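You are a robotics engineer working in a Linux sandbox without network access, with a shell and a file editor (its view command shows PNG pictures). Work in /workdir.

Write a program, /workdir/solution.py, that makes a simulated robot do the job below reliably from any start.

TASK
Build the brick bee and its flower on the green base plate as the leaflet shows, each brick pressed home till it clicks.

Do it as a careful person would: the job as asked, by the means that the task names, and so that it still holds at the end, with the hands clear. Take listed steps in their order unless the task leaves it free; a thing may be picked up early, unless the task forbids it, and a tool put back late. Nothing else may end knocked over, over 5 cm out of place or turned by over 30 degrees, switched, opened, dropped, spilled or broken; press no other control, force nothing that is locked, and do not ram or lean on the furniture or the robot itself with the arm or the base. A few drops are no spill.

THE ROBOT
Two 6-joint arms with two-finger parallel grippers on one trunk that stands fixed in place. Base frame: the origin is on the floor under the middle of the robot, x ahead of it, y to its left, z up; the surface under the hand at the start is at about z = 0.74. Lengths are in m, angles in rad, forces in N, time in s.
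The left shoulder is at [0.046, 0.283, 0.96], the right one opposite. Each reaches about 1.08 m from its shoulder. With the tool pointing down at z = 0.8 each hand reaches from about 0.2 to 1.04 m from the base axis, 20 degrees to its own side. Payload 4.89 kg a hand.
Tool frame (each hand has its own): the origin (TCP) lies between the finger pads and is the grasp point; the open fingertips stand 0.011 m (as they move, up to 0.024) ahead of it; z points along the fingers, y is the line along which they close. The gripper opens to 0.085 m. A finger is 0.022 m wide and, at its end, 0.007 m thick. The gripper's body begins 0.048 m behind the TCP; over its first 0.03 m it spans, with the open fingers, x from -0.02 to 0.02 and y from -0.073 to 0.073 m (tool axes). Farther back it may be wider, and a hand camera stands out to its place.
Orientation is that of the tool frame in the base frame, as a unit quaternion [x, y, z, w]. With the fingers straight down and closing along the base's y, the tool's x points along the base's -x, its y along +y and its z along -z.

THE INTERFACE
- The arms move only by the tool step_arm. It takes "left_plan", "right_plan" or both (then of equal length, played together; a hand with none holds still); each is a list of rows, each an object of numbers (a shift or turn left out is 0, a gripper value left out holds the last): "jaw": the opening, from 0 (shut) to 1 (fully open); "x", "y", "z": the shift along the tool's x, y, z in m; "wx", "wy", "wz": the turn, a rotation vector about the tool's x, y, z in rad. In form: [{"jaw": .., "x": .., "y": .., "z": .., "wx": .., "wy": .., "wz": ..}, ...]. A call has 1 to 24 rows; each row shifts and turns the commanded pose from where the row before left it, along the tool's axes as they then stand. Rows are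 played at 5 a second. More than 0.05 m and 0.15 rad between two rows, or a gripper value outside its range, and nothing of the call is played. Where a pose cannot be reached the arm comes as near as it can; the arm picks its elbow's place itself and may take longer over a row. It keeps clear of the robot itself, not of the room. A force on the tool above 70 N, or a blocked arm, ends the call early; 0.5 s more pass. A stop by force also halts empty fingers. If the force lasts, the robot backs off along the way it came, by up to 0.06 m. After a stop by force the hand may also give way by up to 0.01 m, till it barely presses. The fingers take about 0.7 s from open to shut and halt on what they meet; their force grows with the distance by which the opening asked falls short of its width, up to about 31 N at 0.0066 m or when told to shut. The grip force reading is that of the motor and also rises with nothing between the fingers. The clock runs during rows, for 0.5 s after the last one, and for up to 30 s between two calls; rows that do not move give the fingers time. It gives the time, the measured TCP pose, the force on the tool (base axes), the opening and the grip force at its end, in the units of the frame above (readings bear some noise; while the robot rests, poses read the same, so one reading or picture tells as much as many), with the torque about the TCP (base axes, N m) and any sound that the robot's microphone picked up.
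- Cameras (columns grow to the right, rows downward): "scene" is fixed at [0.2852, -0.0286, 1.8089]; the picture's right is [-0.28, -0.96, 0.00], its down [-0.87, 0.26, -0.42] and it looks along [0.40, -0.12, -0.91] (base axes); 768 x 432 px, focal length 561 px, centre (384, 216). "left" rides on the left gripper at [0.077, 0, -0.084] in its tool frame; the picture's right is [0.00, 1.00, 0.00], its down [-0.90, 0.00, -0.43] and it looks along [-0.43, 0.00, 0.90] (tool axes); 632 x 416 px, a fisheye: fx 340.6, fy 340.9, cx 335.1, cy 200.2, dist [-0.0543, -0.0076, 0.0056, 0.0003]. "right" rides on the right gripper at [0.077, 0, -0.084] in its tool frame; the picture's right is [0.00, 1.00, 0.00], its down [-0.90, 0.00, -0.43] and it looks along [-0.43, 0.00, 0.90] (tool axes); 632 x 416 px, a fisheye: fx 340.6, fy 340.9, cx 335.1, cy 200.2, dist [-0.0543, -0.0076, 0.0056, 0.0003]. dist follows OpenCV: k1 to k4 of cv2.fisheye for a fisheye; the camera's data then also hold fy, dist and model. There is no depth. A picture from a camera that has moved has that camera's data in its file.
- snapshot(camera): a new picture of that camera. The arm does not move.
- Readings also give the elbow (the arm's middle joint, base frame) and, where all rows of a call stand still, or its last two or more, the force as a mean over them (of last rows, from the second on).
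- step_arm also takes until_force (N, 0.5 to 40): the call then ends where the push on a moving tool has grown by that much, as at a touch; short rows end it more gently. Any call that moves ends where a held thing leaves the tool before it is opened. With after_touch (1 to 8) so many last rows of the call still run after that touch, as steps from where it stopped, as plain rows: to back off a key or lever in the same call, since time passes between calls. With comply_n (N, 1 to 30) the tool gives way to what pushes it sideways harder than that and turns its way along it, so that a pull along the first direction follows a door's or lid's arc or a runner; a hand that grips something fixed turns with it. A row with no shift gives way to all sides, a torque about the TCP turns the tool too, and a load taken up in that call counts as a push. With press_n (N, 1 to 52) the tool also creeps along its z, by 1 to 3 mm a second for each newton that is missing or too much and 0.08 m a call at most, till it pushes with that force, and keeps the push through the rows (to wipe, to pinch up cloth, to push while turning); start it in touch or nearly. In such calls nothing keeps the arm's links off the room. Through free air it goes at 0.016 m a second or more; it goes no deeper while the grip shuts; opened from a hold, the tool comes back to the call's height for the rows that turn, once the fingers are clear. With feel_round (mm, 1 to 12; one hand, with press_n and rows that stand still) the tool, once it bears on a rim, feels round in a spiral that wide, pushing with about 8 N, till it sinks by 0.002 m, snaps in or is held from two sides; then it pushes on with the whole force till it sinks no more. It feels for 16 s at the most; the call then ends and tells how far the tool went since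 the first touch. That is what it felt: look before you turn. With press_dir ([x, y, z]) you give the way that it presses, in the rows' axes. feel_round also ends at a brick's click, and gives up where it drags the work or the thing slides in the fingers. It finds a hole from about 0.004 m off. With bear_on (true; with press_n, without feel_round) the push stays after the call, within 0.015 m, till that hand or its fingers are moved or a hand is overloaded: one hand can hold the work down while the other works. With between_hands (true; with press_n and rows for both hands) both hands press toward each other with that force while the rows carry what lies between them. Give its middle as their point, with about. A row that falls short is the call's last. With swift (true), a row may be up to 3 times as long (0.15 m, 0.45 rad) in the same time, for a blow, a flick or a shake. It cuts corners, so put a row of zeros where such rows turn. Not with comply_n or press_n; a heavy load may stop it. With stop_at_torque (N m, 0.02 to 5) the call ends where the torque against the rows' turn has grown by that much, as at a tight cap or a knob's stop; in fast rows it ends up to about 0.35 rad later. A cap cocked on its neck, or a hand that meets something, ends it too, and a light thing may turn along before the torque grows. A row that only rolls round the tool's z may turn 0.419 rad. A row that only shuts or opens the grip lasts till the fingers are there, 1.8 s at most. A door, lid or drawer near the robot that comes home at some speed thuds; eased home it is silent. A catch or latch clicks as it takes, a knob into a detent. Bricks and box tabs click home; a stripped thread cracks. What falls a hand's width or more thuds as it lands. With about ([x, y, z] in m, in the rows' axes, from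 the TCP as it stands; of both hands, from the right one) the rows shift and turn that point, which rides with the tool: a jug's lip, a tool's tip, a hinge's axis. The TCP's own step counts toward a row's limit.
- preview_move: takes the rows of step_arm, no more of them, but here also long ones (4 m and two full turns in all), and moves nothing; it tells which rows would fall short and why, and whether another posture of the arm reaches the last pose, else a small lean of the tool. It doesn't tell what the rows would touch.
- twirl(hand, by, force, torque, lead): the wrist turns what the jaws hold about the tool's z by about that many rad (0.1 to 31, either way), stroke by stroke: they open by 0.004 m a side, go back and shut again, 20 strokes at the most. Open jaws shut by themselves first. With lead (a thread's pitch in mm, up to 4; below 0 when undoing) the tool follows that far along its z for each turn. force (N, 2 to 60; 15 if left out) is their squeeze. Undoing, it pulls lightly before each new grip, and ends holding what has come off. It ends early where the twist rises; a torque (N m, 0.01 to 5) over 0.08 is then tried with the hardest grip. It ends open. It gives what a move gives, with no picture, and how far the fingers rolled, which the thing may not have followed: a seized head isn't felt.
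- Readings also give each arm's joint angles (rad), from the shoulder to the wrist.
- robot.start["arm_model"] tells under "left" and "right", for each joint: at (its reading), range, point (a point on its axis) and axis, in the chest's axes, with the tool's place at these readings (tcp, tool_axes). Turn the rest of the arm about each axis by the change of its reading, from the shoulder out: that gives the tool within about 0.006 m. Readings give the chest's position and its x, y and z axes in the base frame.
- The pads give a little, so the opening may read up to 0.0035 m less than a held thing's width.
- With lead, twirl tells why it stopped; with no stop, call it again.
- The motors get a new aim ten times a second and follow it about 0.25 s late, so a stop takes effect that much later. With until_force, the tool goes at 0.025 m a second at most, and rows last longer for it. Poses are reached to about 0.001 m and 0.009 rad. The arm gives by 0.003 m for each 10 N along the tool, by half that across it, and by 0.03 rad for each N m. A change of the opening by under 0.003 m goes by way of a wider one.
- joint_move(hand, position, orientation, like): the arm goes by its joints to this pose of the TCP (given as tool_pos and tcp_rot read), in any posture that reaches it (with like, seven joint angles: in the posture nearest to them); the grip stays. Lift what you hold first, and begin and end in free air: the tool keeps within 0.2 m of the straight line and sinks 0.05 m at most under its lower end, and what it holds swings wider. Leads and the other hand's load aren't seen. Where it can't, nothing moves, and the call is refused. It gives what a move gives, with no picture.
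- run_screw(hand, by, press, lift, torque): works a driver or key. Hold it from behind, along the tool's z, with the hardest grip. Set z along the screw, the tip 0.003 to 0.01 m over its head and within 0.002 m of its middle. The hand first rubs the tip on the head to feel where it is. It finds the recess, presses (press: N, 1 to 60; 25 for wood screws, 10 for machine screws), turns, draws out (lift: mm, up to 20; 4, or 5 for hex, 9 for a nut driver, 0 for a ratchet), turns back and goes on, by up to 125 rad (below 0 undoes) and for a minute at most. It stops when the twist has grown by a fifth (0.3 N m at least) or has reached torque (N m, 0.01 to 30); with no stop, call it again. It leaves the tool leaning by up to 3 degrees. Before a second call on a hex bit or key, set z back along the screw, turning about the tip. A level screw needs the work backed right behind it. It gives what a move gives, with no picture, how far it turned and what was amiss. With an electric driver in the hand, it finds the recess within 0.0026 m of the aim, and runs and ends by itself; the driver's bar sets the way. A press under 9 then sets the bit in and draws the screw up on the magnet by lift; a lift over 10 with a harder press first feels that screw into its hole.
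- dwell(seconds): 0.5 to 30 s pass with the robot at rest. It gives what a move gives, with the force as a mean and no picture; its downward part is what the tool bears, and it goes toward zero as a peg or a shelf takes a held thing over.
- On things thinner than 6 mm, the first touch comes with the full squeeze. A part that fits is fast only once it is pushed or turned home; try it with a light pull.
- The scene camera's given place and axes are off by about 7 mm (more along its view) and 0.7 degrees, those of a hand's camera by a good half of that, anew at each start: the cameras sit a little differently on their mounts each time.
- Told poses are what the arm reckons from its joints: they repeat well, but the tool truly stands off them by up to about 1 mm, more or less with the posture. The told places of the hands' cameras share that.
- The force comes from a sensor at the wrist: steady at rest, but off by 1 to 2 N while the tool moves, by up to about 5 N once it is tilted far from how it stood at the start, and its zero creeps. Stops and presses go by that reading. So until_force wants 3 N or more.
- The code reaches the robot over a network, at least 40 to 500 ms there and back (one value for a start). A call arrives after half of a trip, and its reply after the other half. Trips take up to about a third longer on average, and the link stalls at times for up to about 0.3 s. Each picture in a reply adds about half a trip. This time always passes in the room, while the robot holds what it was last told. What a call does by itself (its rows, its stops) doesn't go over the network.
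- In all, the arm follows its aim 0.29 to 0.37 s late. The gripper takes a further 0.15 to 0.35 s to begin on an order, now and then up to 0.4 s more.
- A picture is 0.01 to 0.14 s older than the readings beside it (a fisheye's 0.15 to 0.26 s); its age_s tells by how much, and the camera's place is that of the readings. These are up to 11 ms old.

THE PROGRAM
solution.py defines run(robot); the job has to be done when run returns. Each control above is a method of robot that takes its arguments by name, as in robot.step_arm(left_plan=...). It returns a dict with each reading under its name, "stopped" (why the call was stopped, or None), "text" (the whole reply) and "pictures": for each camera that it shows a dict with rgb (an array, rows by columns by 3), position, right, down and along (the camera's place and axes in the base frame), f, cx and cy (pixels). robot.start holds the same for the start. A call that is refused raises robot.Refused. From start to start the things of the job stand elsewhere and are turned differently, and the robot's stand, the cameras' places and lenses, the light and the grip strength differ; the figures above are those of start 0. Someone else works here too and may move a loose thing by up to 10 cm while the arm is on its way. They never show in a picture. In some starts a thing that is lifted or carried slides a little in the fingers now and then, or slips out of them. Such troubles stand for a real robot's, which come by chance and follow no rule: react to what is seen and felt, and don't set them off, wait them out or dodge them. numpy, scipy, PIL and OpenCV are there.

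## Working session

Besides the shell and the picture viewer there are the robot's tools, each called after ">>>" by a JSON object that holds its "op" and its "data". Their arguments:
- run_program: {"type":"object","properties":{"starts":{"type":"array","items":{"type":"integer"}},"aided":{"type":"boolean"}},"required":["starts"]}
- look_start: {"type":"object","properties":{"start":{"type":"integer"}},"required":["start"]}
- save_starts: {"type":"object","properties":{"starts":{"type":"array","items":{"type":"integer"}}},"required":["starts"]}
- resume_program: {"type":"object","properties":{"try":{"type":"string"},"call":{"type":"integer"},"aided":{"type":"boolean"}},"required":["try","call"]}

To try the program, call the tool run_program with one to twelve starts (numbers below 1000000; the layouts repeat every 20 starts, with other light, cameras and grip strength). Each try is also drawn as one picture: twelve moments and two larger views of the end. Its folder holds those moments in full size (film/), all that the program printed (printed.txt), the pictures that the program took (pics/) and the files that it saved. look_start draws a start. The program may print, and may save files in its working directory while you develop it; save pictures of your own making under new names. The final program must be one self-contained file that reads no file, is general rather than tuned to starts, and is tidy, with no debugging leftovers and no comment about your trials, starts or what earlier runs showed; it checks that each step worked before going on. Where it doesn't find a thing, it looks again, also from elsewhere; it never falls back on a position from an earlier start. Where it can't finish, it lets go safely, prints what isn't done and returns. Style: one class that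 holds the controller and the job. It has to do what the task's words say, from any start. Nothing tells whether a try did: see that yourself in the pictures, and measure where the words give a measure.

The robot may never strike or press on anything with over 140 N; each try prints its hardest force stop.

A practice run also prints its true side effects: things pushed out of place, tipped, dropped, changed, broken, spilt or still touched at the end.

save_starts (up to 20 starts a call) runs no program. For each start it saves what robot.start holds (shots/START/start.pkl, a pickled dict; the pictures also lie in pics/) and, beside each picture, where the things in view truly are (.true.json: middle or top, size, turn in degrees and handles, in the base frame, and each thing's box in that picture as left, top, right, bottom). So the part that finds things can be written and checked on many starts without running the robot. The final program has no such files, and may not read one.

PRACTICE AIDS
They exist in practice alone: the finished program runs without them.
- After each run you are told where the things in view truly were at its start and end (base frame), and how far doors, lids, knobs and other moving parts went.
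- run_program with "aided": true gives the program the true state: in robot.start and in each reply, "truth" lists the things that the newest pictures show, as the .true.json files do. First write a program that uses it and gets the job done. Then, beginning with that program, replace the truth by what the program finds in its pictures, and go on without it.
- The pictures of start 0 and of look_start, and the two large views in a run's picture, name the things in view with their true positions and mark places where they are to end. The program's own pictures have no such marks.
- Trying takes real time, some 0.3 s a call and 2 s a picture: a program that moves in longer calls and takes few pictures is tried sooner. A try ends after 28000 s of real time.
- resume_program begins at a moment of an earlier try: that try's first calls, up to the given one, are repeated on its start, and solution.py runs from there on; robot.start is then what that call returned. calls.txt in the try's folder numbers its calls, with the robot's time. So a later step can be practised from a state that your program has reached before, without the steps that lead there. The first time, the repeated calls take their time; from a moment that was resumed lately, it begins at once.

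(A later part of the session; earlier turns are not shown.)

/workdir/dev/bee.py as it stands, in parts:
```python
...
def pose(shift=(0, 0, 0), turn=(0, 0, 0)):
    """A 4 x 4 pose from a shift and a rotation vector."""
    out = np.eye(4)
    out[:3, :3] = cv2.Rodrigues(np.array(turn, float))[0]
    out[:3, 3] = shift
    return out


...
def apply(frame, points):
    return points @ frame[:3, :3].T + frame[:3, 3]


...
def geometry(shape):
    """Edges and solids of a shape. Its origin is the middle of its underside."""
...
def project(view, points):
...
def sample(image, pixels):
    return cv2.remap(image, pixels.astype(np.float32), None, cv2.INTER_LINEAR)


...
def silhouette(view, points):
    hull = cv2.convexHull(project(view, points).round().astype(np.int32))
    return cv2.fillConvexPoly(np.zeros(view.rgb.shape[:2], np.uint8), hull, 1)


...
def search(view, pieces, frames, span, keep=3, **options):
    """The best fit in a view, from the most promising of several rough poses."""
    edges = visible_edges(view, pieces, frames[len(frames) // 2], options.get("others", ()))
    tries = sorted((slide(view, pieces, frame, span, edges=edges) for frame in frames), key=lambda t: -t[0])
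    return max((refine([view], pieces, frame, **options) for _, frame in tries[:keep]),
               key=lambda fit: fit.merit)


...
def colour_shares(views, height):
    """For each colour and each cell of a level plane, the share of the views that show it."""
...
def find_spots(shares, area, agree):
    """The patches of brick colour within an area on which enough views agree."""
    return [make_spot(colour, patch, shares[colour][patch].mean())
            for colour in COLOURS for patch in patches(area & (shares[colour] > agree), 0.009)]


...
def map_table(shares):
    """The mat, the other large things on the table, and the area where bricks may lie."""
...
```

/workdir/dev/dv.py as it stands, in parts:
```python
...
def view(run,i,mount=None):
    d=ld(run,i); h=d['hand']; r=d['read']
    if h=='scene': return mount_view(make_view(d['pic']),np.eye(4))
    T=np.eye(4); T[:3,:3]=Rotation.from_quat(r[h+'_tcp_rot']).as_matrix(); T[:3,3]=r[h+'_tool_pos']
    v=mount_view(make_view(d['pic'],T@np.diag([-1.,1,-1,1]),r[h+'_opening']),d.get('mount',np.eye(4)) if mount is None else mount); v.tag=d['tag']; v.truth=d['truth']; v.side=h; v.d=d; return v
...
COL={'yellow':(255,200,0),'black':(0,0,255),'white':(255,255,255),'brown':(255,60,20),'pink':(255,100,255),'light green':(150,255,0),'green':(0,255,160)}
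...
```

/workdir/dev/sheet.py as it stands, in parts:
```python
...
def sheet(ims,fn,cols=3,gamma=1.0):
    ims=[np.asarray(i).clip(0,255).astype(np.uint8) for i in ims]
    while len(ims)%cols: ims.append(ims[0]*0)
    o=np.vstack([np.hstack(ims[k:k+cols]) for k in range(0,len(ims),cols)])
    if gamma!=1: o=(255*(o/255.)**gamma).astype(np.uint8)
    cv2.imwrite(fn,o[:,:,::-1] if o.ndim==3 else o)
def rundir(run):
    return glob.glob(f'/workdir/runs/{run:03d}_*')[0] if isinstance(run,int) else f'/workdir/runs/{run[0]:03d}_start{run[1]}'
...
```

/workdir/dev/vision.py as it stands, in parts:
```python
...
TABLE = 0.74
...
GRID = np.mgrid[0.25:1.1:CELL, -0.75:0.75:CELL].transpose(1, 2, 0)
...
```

```bash
cd /workdir; cat > dev/seats.py <<'E'
import sys,re,glob
import numpy as np
for d in sorted(sum([glob.glob('/workdir/runs/'+a+'*') for a in sys.argv[1:]],[])):
    print('--',d[-12:])
    st=None; cur=None
    for l in open(d+'/log.txt'):
        if l.startswith('====='): st=l.split()[1]
        if l.startswith('OFF'):
            if cur: print(cur)
            cur='%2s '%st+l[4:].strip(); z0=None
        elif cur and l.startswith('   #') and 'snap' not in l:
            m=re.search(r'n(\d+) \[([^\]]*)\] F \[([^\]]*)\]',l); p=np.array(eval(m[2]))*1e3; F=eval(m[3])
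            if z0 is None: z0=p
            elif 'press_n' in l: cur+=' %s%.0f:%.1f'%('w' if int(m[1])>15 else '',F[2],p[2]-z0[2])
            h=re.search(r"'heard': '([^']*)'",l)
            if h: cur+='*'+h[1]
        elif cur and (l.startswith('HOME') or l.startswith('NO CL')):
            print(cur,'d%.1f,%.1f'%tuple(p[:2]-z0[:2])); cur=None
E
python3 dev/seats.py 017_start37 017_start43 017_start44
```

```text
-- /017_start37
 1 <-0.33 -0.03 7.07 | -0.0 -0.3 -0.2> 31:-1.6 w5:-2.6 36:-7.2*click 1:-7.1 d0.2,0.0
 2 <0.54 0.01 6.47 | -0.1 0.2 -0.1> 31:-5.1*click 3:-5.0 d0.0,-0.4
 3 <-0.54 0.33 6.87 | 0.0 -0.0 -0.0> 24:-3.5*click 3:-3.4 d0.0,-0.1
 4 <0.37 -0.10 6.84 | -0.3 -0.0 -0.1> 26:-3.4*click 3:-3.4 d0.2,0.0
 5 <-0.04 0.38 6.85 | -0.1 0.1 -0.3> 32:-3.6*click 3:-3.6 d0.2,-0.2
 6 <0.24 -0.02 6.64 | -0.0 -0.1 -0.1> 24:-5.2*click 4:-5.1 d-0.3,0.3
 7 <0.22 -0.43 6.34 | -0.1 0.2 0.1> 25:-5.1*click 4:-5.0 d0.5,0.2
 8 <-0.38 0.20 6.75 | -0.0 0.2 0.1> 24:-3.5*click 0:-3.4 d0.7,0.2
 9 <-0.53 0.11 6.26 | -0.1 0.1 0.1> 25:-3.3*click 4:-3.3 d0.3,-0.2
10 <-0.04 0.28 6.98 | -0.0 -0.0 -0.3> 24:-3.3*click 3:-3.3 d0.2,0.3
11 <-0.43 -0.19 5.93 | -0.2 -0.1 -0.1> 23:-3.4*click 3:-3.4 d0.1,0.1
12 <0.01 -0.17 6.44 | 0.2 -0.1 0.1> 25:-5.5*click 3:-5.4 d0.3,-0.2
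13 <-0.16 -0.12 6.30 | -0.1 -0.4 0.1> 24:-3.4*click 3:-3.4 d0.0,0.1
14 <0.04 -0.02 7.06 | -0.0 -0.1 0.2> 32:-0.5 w5:-1.6 37:-5.0*click 2:-4.9 d0.2,0.9
15 <0.47 0.59 6.55 | -0.0 -0.2 0.1> 32:-3.8*click 2:-3.6 d0.2,-0.1
16 <0.32 0.20 6.03 | -0.1 -0.1 -0.2> 22:-3.2*click 0:-3.1 d0.1,-0.3
17 <0.02 0.14 6.49 | -0.1 -0.1 0.3> 24:-3.8*click 2:-3.6 d0.2,0.0
18 <0.16 -0.45 6.74 | -0.3 -0.0 -0.1> 26:-4.0*click 4:-3.8 d0.1,0.2
19 <0.06 0.17 6.55 | 0.1 0.0 0.3> 18:-0.3 w4:-4.3*click 4:-4.3 d-0.7,-0.3
20 <0.50 0.08 6.84 | -0.3 0.3 -0.0> 18:-0.3 w3:-3.5 25:-5.5*click 4:-5.3 d0.4,-0.4
-- /017_start43
 1 <-0.33 0.19 6.87 | -0.2 -0.0 0.1> 32:-0.5 w4:-5.7*click -0:-5.8 d0.0,-0.1
 2 <0.13 -0.05 6.92 | 0.0 0.1 -0.2> 32:-3.8*click 4:-3.7 d0.0,-0.3
 3 <-0.23 -0.13 6.03 | 0.0 0.1 0.0> 23:-3.5*click 2:-3.5 d0.1,0.0
 4 <-0.49 0.30 6.56 | 0.2 -0.1 0.1> 24:-3.5*click 3:-3.4 d0.7,-0.1
 5 <0.52 0.19 6.27 | -0.3 -0.2 0.3> 32:-3.6*click 0:-3.4 d0.3,-0.2
 6 <-0.49 0.26 6.74 | 0.0 0.3 -0.2> 25:-3.3*click 3:-3.2 d-0.3,0.2
 7 <-0.19 -0.22 6.31 | -0.1 0.1 -0.1> 22:-3.2 w6:-3.3 32:-3.8*click 2:-3.8 d0.2,-0.4
 8 <0.51 -0.34 6.80 | 0.2 -0.3 -0.0> 22:-3.3*click 2:-3.2 d0.1,-0.2
 9 <0.43 0.42 6.46 | -0.2 0.2 -0.2> 25:-0.3 w4:-1.2 31:-4.7*click 0:-4.7 d0.3,-0.1
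10 <-0.07 0.40 6.68 | -0.1 -0.1 -0.1> 24:-3.3*click 3:-3.2 d0.0,0.4
11 <0.28 -0.25 6.91 | -0.1 -0.1 -0.1> 23:-5.1*click 2:-5.0 d0.2,0.2
12 <-0.45 -0.37 6.54 | -0.0 0.0 -0.3> 24:-3.2*click 2:-3.1 d-0.3,0.2
13 <0.02 -0.57 6.45 | 0.1 0.2 0.4> 22:-3.9*click 0:-3.8 d0.2,0.2
14 <-0.31 -0.61 6.26 | -0.3 -0.2 -0.2> 30:-3.4*click -0:-3.3 d0.4,-0.4
15 <0.27 0.46 6.82 | 0.0 0.1 -0.1> 30:-3.8*click 2:-3.6 d0.1,0.0
16 <-0.50 0.25 6.49 | 0.1 -0.2 0.1> 24:-0.2 w6:-1.5 32:-4.6*click 0:-4.4 d0.3,-0.9
17 <-0.25 -0.11 6.23 | -0.2 0.1 -0.3> 21:-3.2*click 2:-3.1 d0.3,0.0
18 <-0.09 -0.08 6.41 | 0.1 0.0 0.0> 24:-3.0 w5:-3.1 32:-4.1*click 4:-4.0 d0.0,-0.7
19 <-0.06 0.22 6.14 | -0.0 0.2 0.1> 17:-3.4*click 3:-3.4 d0.1,-0.4
20 <-0.06 0.02 6.67 | -0.0 -0.1 0.4> 14:-0.5 w2:-3.8 24:-5.9*click 2:-5.8 d1.1,0.3
-- /017_start44
 1 <0.02 -0.13 6.24 | 0.2 -0.1 -0.0> 32:-4.5*click 2:-4.5 d0.4,0.0
 2 <0.15 -0.01 6.51 | 0.4 0.1 -0.3> 33:-3.5*click 2:-3.4 d0.2,0.5
 3 <0.08 0.58 7.08 | -0.1 -0.1 -0.1> 24:-3.2*click 4:-3.2 d0.2,-0.1
 4 <0.51 0.01 6.45 | 0.0 0.3 0.1> 23:-3.2*click 2:-3.2 d0.3,0.1
 5 <-0.27 -0.55 6.78 | -0.1 0.1 -0.2> 31:-3.7*click 1:-3.5 d0.4,-0.2
 6 <0.23 -0.47 6.75 | 0.1 0.1 0.0> 23:-0.5 w5:-2.3 33:-5.1*click 3:-5.0 d0.5,-0.3
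 7 <0.42 -0.07 6.56 | -0.1 -0.1 0.1> 25:-0.4 w6:-1.8 33:-4.7*click 3:-4.6 d-0.2,-0.5
 8 <0.49 -0.31 6.11 | -0.1 -0.0 0.1> 18:-5.2*click 1:-5.1 d0.8,0.1
 9 <-0.33 0.21 6.20 | 0.0 -0.2 0.4> 24:-4.4*click 2:-4.2 d0.7,0.1
10 <0.41 0.13 6.29 | -0.0 -0.4 0.0> 24:-4.5*click 3:-4.4 d0.3,-0.2
11 <0.02 -0.32 6.78 | -0.2 -0.1 -0.1> 24:-0.5 w6:-1.8 33:-4.8*click 4:-4.7 d0.7,-0.4
12 <0.29 -0.76 6.51 | 0.1 0.1 -0.1> 23:-0.6 w5:-4.9*click 2:-4.9 d0.6,-0.2
13 <-0.24 0.32 6.96 | 0.1 -0.2 0.1> 24:-4.5*click 3:-4.4 d0.5,-0.1
14 <-0.45 0.07 6.59 | 0.0 -0.2 0.1> 32:-0.5 w4:-1.2 37:-4.5*click 1:-4.3 d0.2,-0.3
15 <0.66 -0.24 6.29 | -0.2 0.1 -0.2> 35:-3.7*click 5:-3.5 d0.2,0.1
16 <0.72 -0.35 6.81 | 0.0 0.1 0.3> 23:-0.8 w4:-0.6 32:-5.3*click 4:-5.2 d0.8,0.1
17 <-0.31 0.00 6.47 | 0.1 0.0 -0.0> 25:-6.5*click 4:-6.4 d0.2,-0.3
18 <-0.10 0.04 6.54 | -0.3 -0.0 -0.1> 24:-0.2 w6:-1.1 32:-4.4*click 4:-4.3 d0.6,-0.7
19 <-0.29 -0.74 7.03 | 0.3 -0.1 -0.1> 17:-0.1 w3:-4.2*click 4:-4.2 d-0.6,-0.4
20 <-0.27 0.75 6.71 | -0.0 -0.1 0.1> 17:-0.1 w4:-3.9 25:-4.7*click 1:-4.6 d-0.3,-0.8
```

```bash
cd /workdir; cat runs/01[457]_start*/log.txt | grep '^examine' | python3 -c "
import sys,re,collections,numpy as np
d=collections.defaultdict(list)
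for l in sys.stdin:
    m=re.search(r'-> (.*?) (-?[\d.]+(?:e-\d+)?) (-?[\d.]+) <(.*?)> tilt (\d+)',l)
    q=float(m[2]); t=int(m[5])
    if q<0.6 or t>10: print(l.strip()[8:150])
    else: d[m[1]].append(q)
for k,v in sorted(d.items()): print(k,len(v),np.round(np.percentile(v,[0,10,50]),2))
"; grep -h -B2 'NO CLICK' runs/01[457]_start*/log.txt | cut -c1-150 | head -40
```

```text
held q 0.3918 <0.45 -0.16 0.03 | -0.0 0.0 0.2> free 0.7467 <-0.65 0.32 3.36 | -0.5 -0.3 0.2> SLID
model q 0.8185 <-0.33 -1.94 0.56 | 0.0 -0.0 0.2>
NO CLICK <0.64 0.26 -0.50 | -0.5 -0.6 0.0>
--
held q 0.631 <0.37 0.20 0.02 | -0.0 -0.0 0.1> free 0.63 <0.54 0.16 0.11 | -0.1 -0.2 0.2> 
model q 0.707 <2.47 0.44 -0.32 | 0.0 -0.0 0.0>
NO CLICK <-1.14 -0.02 -0.43 | 0.1 -0.2 -0.0>
--
held q 0.7077 <0.12 -0.04 0.05 | 0.0 -0.1 -0.0> free 0.7031 <0.70 0.18 0.47 | 0.6 -0.8 -0.3> 
model q 0.734 <0.98 1.44 0.16 | -0.0 -0.0 -0.5>
NO CLICK <-0.83 -0.17 -0.28 | 0.2 0.4 0.4>
--
held q 0.5318 <-0.00 -0.08 -0.08 | 0.0 -0.0 0.2> free 0.5464 <-0.61 0.14 -0.88 | 1.3 0.4 -0.3> 
model q 0.5753 <0.61 1.17 0.16 | 0.0 -0.0 -0.1>
NO CLICK <-0.68 -0.46 -0.06 | -0.2 0.1 0.4>
--
held q 0.4285 <-0.03 0.47 0.01 | -0.0 -0.0 0.0> free 0.4708 <2.72 0.46 4.76 | -0.0 3.0 0.0> 
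model q 0.6106 <-0.38 -0.08 0.23 | 0.0 0.0 -0.2>
NO CLICK <-0.80 0.19 -4.93 | -0.2 0.3 -0.1>
--
held q 0.4468 <-0.03 0.05 0.00 | -0.0 0.0 -0.0> free 0.4967 <2.24 0.07 4.15 | 0.0 2.7 -0.0> 
model q 0.5819 <-0.23 -0.39 -0.26 | 0.0 0.0 -0.0>
NO CLICK <0.64 -0.11 -4.68 | 0.1 -0.1 0.4>
--
held q 0.4669 <-0.05 0.22 0.00 | 0.0 0.0 0.0> free 0.4758 <-0.14 0.42 0.03 | 0.5 0.4 0.0> 
model q 0.6127 <-0.17 -0.46 -0.06 | 0.0 0.0 -0.0>
NO CLICK <-0.03 -0.20 0.93 | -0.3 0.3 -0.1>
--
held q 0.6253 <1.38 0.22 0.23 | -0.0 -0.0 1.0> free 0.6385 <0.65 0.26 1.64 | -0.1 -0.8 0.4> 
model q 0.5659 <0.08 0.68 0.06 | -0.0 0.0 0.1>
NO CLICK 0.006617 <1.09 0.59 4.67 | 0.2 -0.3 0.6>
--
held q 0.4875 <-0.18 0.01 -0.01 | -0.0 0.0 -0.1> free 0.487 <-0.19 -0.17 0.01 | -0.6 -0.0 -0.2> 
model q 0.5517 <-4.34 -0.17 -0.03 | -0.0 -0.0 0.2>
NO CLICK 0.003232 <4.30 0.17 3.24 | -0.2 -0.0 -0.3>
--
held q 0.4935 <0.37 -0.01 0.03 | -0.0 -0.0 -0.1> free 0.4926 <0.53 -0.14 -0.17 | -0.4 -0.1 -0.1> 
model q 0.5538 <-4.85 -0.88 -0.44 | -0.0 0.0 0.3>
NO CLICK 0.002447 <4.50 0.11 2.92 | -0.1 -0.1 -0.3>
--Traceback (most recent call last):
  File "<string>", line 6, in <module>
    q=float(m[2]); t=int(m[5])
            ~^^^
TypeError: 'NoneType' object is not subscriptable
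```

```bash
cd /workdir; cat runs/01[457]_start*/log.txt | grep '^examine' | python3 -c "
import sys,re,collections,numpy as np
d=collections.defaultdict(list)
for l in sys.stdin:
    m=re.search(r'-> (.*?) (-?[\d.]+(?:e-\d+)?) (-?[\d.]+) <(.*?)> tilt (\d+)',l)
    if not m: continue
    q=float(m[2]); t=int(m[5])
    if (q<0.55 or t>10):
        if q>0.3: print(l.strip()[8:150])
    else: d[m[1]].append(q)
for k,v in sorted(d.items()): print(k,len(v),np.round(np.percentile(v,[0,10,50]),2))
"
```

```text
brown [41.22 32.20] -> brown 2x2 brick 0.6313 226.3 <496.91 -52.20 745.87 | -2.4 -18.2 82.2> tilt 18
white [94.66 39.86] -> white 2x6 plate 0.9076 692.4 <655.18 -117.72 765.58 | -17.4 167.4 122.4> tilt 168
black [52.00 38.00] -> black 2x4 brick 0.3479 165.1 <1059.15 263.53 754.29 | 81.0 35.7 22.1> tilt 89 WARN junk
pink [32.00 30.00] -> pink round brick 0.7094 229.2 <505.65 -451.93 745.70 | -6.3 -21.7 14.9> tilt 23
black [65.46 41.07] -> black 2x4 brick 0.6702 442.6 <563.37 -277.30 747.61 | 0.4 -11.9 173.2> tilt 12
yellow [41.60 36.40] -> black 2x2 brick 0.4756 151.3 <660.78 -80.31 745.81 | 0.6 55.3 176.5> tilt 55
yellow [44.00 36.00] -> yellow 2x2 brick 0.7121 263.4 <561.82 -125.91 745.59 | -0.4 -21.3 -1.6> tilt 21
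black [14.00 12.00] -> black 1x1 round brick 0.3936 43.16 <473.96 301.61 745.42 | 3.7 75.3 177.9> tilt 75
yellow [36.00 36.00] -> black 2x2 brick 0.4393 134.6 <544.73 -98.39 763.42 | -1.1 54.4 176.9> tilt 54
black [34.00 32.00] -> black 2x2 plate 0.315 67.84 <690.92 -41.59 755.59 | 34.1 -151.1 26.4> tilt 155 WARN junk
brown [10.00 10.00] -> black sloped brick 0.3739 72.25 <656.54 -210.73 766.84 | 91.6 -71.7 -112.3> tilt 116
white [44.37 22.87] -> black sloped brick 0.4272 110.2 <1054.49 -399.53 766.65 | 76.6 28.4 -171.8> tilt 82
yellow [50.00 50.00] -> black sloped brick 0.3229 73.43 <536.14 -105.52 758.42 | -41.1 57.7 -68.8> tilt 71 WARN junk
white [34.00 20.00] -> black sloped brick 0.5546 146.3 <456.44 -68.44 764.57 | -0.2 77.7 -90.6> tilt 78
yellow [46.00 24.00] -> black sloped brick 0.3449 81.61 <534.24 -116.97 756.81 | -45.0 54.5 113.4> tilt 71 WARN junk
white [32.59 25.93] -> black sloped brick 0.341 84.79 <1078.00 166.50 761.14 | -87.0 -7.2 163.9> tilt 87 WARN junk
white [34.00 20.00] -> black sloped brick 0.3392 89.27 <1064.64 188.27 747.02 | 8.9 -128.1 179.6> tilt 128 WARN junk
yellow [26.00 24.00] -> black sloped brick 0.3998 97.43 <537.13 -92.66 753.66 | 41.2 49.5 56.7> tilt 64
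black [24.00 20.00] -> black sloped brick 0.3596 97.69 <497.05 -716.63 744.45 | -108.2 -0.2 178.0> tilt 108 WARN junk
black [34.00 20.00] -> black sloped brick 0.5855 144.8 <463.86 -130.51 732.07 | -0.1 77.2 91.2> tilt 77
black [26.00 16.00] -> black sloped brick 0.4089 107.4 <490.52 353.17 758.96 | 31.6 54.4 -108.3> tilt 63
white [75.75 52.38] -> black sloped brick 0.3697 102.3 <621.47 -63.39 770.73 | -79.2 -85.9 158.6> tilt 117
black [24.00 22.00] -> black sloped brick 0.4691 151.1 <647.58 -53.08 742.64 | 0.1 72.1 -86.8> tilt 72
black [34.00 18.00] -> black sloped brick 0.4293 140.3 <454.44 -109.04 761.47 | 10.9 84.3 -136.5> tilt 85
white [28.30 12.92] -> black sloped brick 0.3715 110.9 <947.12 -263.54 777.70 | 102.1 30.9 159.4> tilt 107
black [24.00 16.00] -> black sloped brick 0.3276 82.82 <532.10 -722.40 761.91 | 94.8 10.3 57.7> tilt 95 WARN junk
white [34.00 12.00] -> black sloped brick 0.3621 99.07 <660.93 500.01 739.35 | -101.8 -0.7 93.7> tilt 102
yellow [38.00 14.00] -> yellow sloped brick 0.6255 194.6 <1047.54 -445.57 766.22 | 5.8 -134.2 161.9> tilt 134
black [21.80 13.31] -> black sloped brick 0.3996 113.6 <1067.99 -396.92 755.20 | 76.2 28.1 93.1> tilt 81
black [102.28 28.00] -> black sloped brick 0.4542 121.6 <927.75 188.17 767.59 | 67.2 27.3 15.1> tilt 73
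black [62.64 36.70] -> black 2x4 brick 0.3646 174.9 <1050.20 238.67 748.97 | 84.6 28.9 -0.9> tilt 89
brown [34.53 33.11] -> brown sloped brick 0.6529 199.1 <546.33 51.41 745.93 | 0.9 -15.1 48.2> tilt 15
black [62.00 30.00] -> black 2x4 brick 0.5402 344.1 <765.97 117.43 756.03 | 0.4 -0.0 0.1> tilt 0
black [60.00 32.00] -> black 2x4 brick 0.515 321.9 <781.36 -91.88 755.96 | -0.3 0.1 -179.6> tilt 0
black [60.00 26.00] -> black 2x4 brick 0.5487 349.9 <781.32 33.37 756.04 | -0.0 0.1 -180.0> tilt 0
black [62.00 30.00] -> black 2x4 brick 0.5341 338.8 <753.14 131.80 756.22 | 0.4 -0.1 -179.6> tilt 0
black [60.00 32.00] -> black 2x4 brick 0.5118 318.8 <781.11 -78.15 756.03 | 0.1 -0.1 -0.6> tilt 0
black [60.00 28.00] -> black 2x4 brick 0.5364 340 <782.64 48.13 755.83 | -0.3 -0.2 179.5> tilt 0
brown [33.62 31.40] -> brown 2x2 brick 0.6884 266.4 <490.60 -250.91 746.12 | -0.1 -14.4 47.5> tilt 14
yellow [40.00 40.00] -> yellow 2x2 brick 0.7334 302 <618.48 372.18 745.34 | -18.8 2.1 84.0> tilt 19
black [50.00 18.00] -> black 2x2 brick 0.4503 103 <466.05 316.50 761.49 | -0.8 74.3 -178.9> tilt 74
brown [31.73 31.73] -> brown 2x2 brick 0.6163 230.9 <540.37 -342.72 744.40 | -5.1 -15.7 70.9> tilt 17
black 1x1 round brick 16 [0.57 0.61 0.68]
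black 2x2 brick 19 [0.58 0.61 0.68]
black 2x2 plate 9 [0.56 0.57 0.65]
black 2x4 brick 24 [0.56 0.6  0.66]
black 2x8 plate 9 [0.7  0.7  0.73]
brown 2x2 brick 15 [0.6  0.66 0.7 ]
brown sloped brick 11 [0.57 0.59 0.63]
light green round brick 9 [0.69 0.7  0.72]
pink round brick 8 [0.68 0.71 0.75]
white 2x6 plate 18 [0.72 0.73 0.77]
yellow 2x2 brick 25 [0.65 0.71 0.77]
yellow 2x2 plate 10 [0.69 0.72 0.77]
yellow sloped brick 9 [0.7  0.7  0.73]
```

```bash
cd /workdir/dev; cat dv.py sheet.py; cat t9.py t8.py; ls ../runs/017_start36 | head -30 | tr '\n' ' '; df -h /workdir | tail -1; du -sh ../runs
```

```text
from sheet import *
import vision as V
from vision import *
import time
np.set_printoptions(precision=2,suppress=True,linewidth=170)
def view(run,i,mount=None):
    d=ld(run,i); h=d['hand']; r=d['read']
    if h=='scene': return mount_view(make_view(d['pic']),np.eye(4))
    T=np.eye(4); T[:3,:3]=Rotation.from_quat(r[h+'_tcp_rot']).as_matrix(); T[:3,3]=r[h+'_tool_pos']
    v=mount_view(make_view(d['pic'],T@np.diag([-1.,1,-1,1]),r[h+'_opening']),d.get('mount',np.eye(4)) if mount is None else mount); v.tag=d['tag']; v.truth=d['truth']; v.side=h; v.d=d; return v
def draw(v,items,size=160,scale=3,centre=None,gamma=0.6):
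    px=[project(v,moved(f,visible_edges(v,p,f,o))[:,:3]) for p,f,o in items]
    c=np.round(px[0].mean(0) if centre is None else centre)
    M=np.array([[scale,0,-(c[0]-size/2)*scale],[0,scale,-(c[1]-size/2)*scale]],float)
    im=cv2.warpAffine(v.rgb,M,(int(size*scale),)*2,flags=cv2.INTER_CUBIC).clip(0,255)
    im=(255*(im/255)**gamma).astype(np.uint8)
    for k,P in enumerate(px):
        for q in P@M[:,:2].T+M[:,2]:
            cv2.circle(im,(int(q[0]*16),int(q[1]*16)),10,[(255,0,0),(0,255,255)][k%2],-1,cv2.LINE_AA,4)
    return im
def six(T): return np.r_[T[:3,3]*1e3,np.degrees(turn_of(T))]
I=np.eye(4)

COL={'yellow':(255,200,0),'black':(0,0,255),'white':(255,255,255),'brown':(255,60,20),'pink':(255,100,255),'light green':(150,255,0),'green':(0,255,160)}
def spotmap(v,spots):
    P=np.dstack([GRID,np.full(GRID.shape[:2],0.755)])
    im=sample(v.rgb,project(v,P)).astype(np.uint8)
    for s in spots:
        c=(s.xy-GRID[0,0])/CELL
        b=cv2.boxPoints(((c[0],c[1]),tuple(s.size/CELL),np.degrees(s.yaw)))[:,::-1]
        cv2.polylines(im,[b.round().astype(np.int32)],True,COL[s.colour],1)
    return im[::-1,::-1]
import cv2, numpy as np, pickle, sys, glob
def sheet(ims,fn,cols=3,gamma=1.0):
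    ims=[np.asarray(i).clip(0,255).astype(np.uint8) for i in ims]
    while len(ims)%cols: ims.append(ims[0]*0)
    o=np.vstack([np.hstack(ims[k:k+cols]) for k in range(0,len(ims),cols)])
    if gamma!=1: o=(255*(o/255.)**gamma).astype(np.uint8)
    cv2.imwrite(fn,o[:,:,::-1] if o.ndim==3 else o)
def rundir(run):
    return glob.glob(f'/workdir/runs/{run:03d}_*')[0] if isinstance(run,int) else f'/workdir/runs/{run[0]:03d}_start{run[1]}'
def ld(run,i):
    return pickle.load(open(rundir(run)+f'/snap{i:03d}.pkl','rb'))
from dv import *
ims=[]
for run,i,p in (((17,32),171,(.474,.302,.745)),((17,47),96,(.466,.316,.76)),((17,37),24,(1.05,.239,.75)),((17,36),89,None),((17,36),153,(.691,-.042,.755)),((17,32),139,(.536,.275,.74))):
    v=view(run,i); im=v.rgb.copy()
    if p: cv2.circle(im,tuple(project(v,np.array(p)).astype(int).tolist()),40,(255,0,0),1)
    ims.append(im)
sheet(ims,'../tmp/a.png',3,0.8)
from dv import *
ims=[]
for run,i in (((14,6),133),((14,6),134),((14,6),135),((14,6),141)):
    v=view(run,i); d=v.d
    p=pose((-0.0005,0,-0.0327)) if i!=133 else pose((-0.0005,0,-0.0587))
    f=refine([v],[('1x1 round brick',I)],v.hand@p,(0.001,0.001,0.0003,0.004,0.004,0.03))
    print(f.quality,six(inverse(v.hand)@f.pose))
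    c=project(v,f.pose[:3,3]+0.01*Z)
    ims+=[draw(v,[],120,3.5,c),draw(v,[([('1x1 round brick',I)],f.pose,())],120,3.5,c)]
sheet(ims[::2]+ims[1::2],'../tmp/a.png',4)
calls.txt film film.png log.txt pics printed.txt snap000.pkl snap001.pkl snap002.pkl snap003.pkl snap004.pkl snap005.pkl snap006.pkl snap007.pkl snap008.pkl snap009.pkl snap010.pkl snap011.pkl snap012.pkl snap013.pkl snap014.pkl snap015.pkl snap016.pkl snap017.pkl snap018.pkl snap019.pkl snap020.pkl snap021.pkl snap022.pkl snap023.pkl /dev/vda        252G  6.5G   75G   8% /
5.0G	../runs
```

```bash
cd /workdir/dev; cat > t10.py <<'E'
from dv import *
ims=[]
for run in ((17,36),(17,32),(17,47),(17,37)):
    vs=[view(run,i) for i in range(13)]
    P=np.dstack([GRID,np.full(GRID.shape[:2],0.755)])
    acc=[]
    for v in vs:
        px=project(v,P); ray=v.pose[:3,3]-P
        seen=(np.hypot(ray[...,0],ray[...,1])<1.2*ray[...,2])&(sample(v.clear,px)>0.9)
        im=sample(v.rgb,px); im[~seen]=np.nan; acc.append(im)
    im=np.nan_to_num(np.nanmean(acc,0)).astype(np.uint8)
    sh=colour_shares(vs,TABLE+0.015); t=map_table(sh)
    for m,c in ((t.area,(255,0,0)),(t.mat,(0,255,255))):
        cv2.drawContours(im,cv2.findContours(m.astype(np.uint8),cv2.RETR_LIST,cv2.CHAIN_APPROX_NONE)[0],-1,c,1)
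    for s in find_spots(sh,t.area,0.5):
        cv2.drawContours(im,cv2.findContours(s.patch.astype(np.uint8),cv2.RETR_LIST,cv2.CHAIN_APPROX_NONE)[0],-1,COL[s.colour],1)
    ims.append(im[::-1,::-1])
sheet(ims,'../tmp/a.png',2)
E
python3 t10.py 2>/dev/null
```

```text
(no output)
```

View /workdir/tmp/a.png

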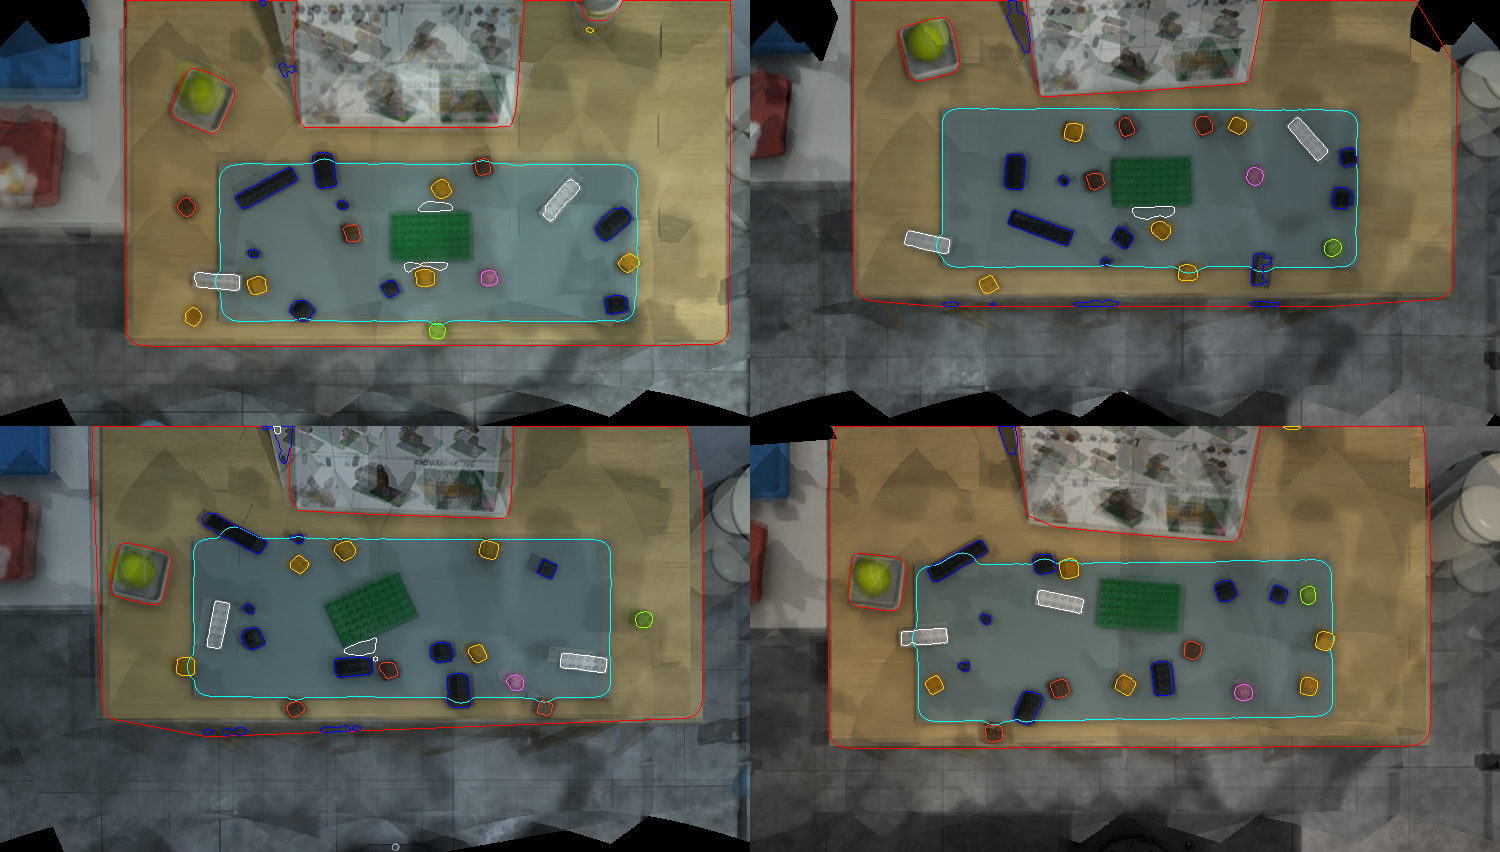

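```bash
cd /workdir/dev; cat > t11.py <<'E'
from dv import *
import re,collections
res=collections.defaultdict(list)
for run in [(17,s) for s in (32,36,37,39,41,43,44,47)]+[(15,28),(15,30)]:
    sn=[]
    for l in open(rundir(run)+'/log.txt'):
        if ' snap ' in l: sn.append(int(l.split()[-1]))
        m=re.search(r'^examine (.*?) \[.*-> (light green|\w+) (.*?) (-?[\d.]+(?:e-\d+)?) (-?[\d.]+) <(.*?)> tilt (\d+)',l)
        if not m or m[2] not in('black','white') or float(m[4])<0.36: continue
        a=np.array(m[6].replace('|','').split(),float)
        fr=pose(a[:3]/1e3,np.radians([a[3],a[4],0]))@pose(turn=np.radians(a[5])*Z)
        ins,ar=[],[]
        for i in sn[-2:]:
            v=view(run,i); mask=silhouette(v,apply(fr,geometry(m[3]).points)); rgb=cv2.blur(v.rgb,(3,3))
            ins.append(rgb[cv2.erode(mask,np.ones((5,5)))*v.clear>0])
            ar.append(rgb[(cv2.dilate(mask,np.ones((41,41)))-mask)*v.clear>0])
        ins,ar=np.vstack(ins).mean(1),np.vstack(ar).mean(1)
        c=np.median(ins)/np.median(ar)
        if int(m[7])>40: print(run,m[1],m[2],m[3],m[4],a[:3],'%.2f'%c)
        else: res[m[2]+m[3]].append(c)
for k,v in res.items(): print(k,len(v),np.percentile(v,[0,50,100]))
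E
python3 t11.py
```

```text
(17, 32) yellow black 2x2 brick 0.4756 [660.78 -80.31 745.81] 1.29
(17, 32) black black 1x1 round brick 0.3936 [473.96 301.61 745.42] 0.79
(17, 36) yellow black 2x2 brick 0.4393 [544.73 -98.39 763.42] 1.31
(17, 36) brown black sloped brick 0.3739 [ 656.54 -210.73  766.84] 0.28
(17, 36) white black sloped brick 0.4272 [1054.49 -399.53  766.65] 1.60
(17, 36) white black sloped brick 0.5546 [456.44 -68.44 764.57] 1.01
(17, 36) yellow black sloped brick 0.3998 [537.13 -92.66 753.66] 1.06
(17, 36) black black sloped brick 0.5855 [ 463.86 -130.51  732.07] 1.35
(17, 36) black black sloped brick 0.4089 [490.52 353.17 758.96] 1.07
(17, 36) white black sloped brick 0.3697 [621.47 -63.39 770.73] 0.98
(17, 36) black black sloped brick 0.4691 [647.58 -53.08 742.64] 0.98
(17, 36) black black sloped brick 0.4293 [ 454.44 -109.04  761.47] 0.97
(17, 36) white black sloped brick 0.3715 [ 947.12 -263.54  777.7 ] 1.38
(17, 36) white black sloped brick 0.3621 [660.93 500.01 739.35] 1.35
(17, 36) black black sloped brick 0.3996 [1067.99 -396.92  755.2 ] 1.52
(17, 36) black black sloped brick 0.4542 [927.75 188.17 767.59] 0.59
(17, 37) black black 2x4 brick 0.3646 [1050.2   238.67  748.97] 0.94
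(17, 47) black black 2x2 brick 0.4503 [466.05 316.5  761.49] 0.74
(15, 28) white white 2x6 plate 0.9076 [ 655.18 -117.72  765.58] 1.88
black2x4 brick 31 [0.18 0.31 0.53]
black2x2 brick 19 [0.19 0.26 0.35]
black2x8 plate 9 [0.21 0.24 0.28]
white2x6 plate 18 [1.42 1.63 1.73]
black2x2 plate 9 [0.23 0.27 0.34]
black1x1 round brick 16 [0.18 0.25 0.28]
```

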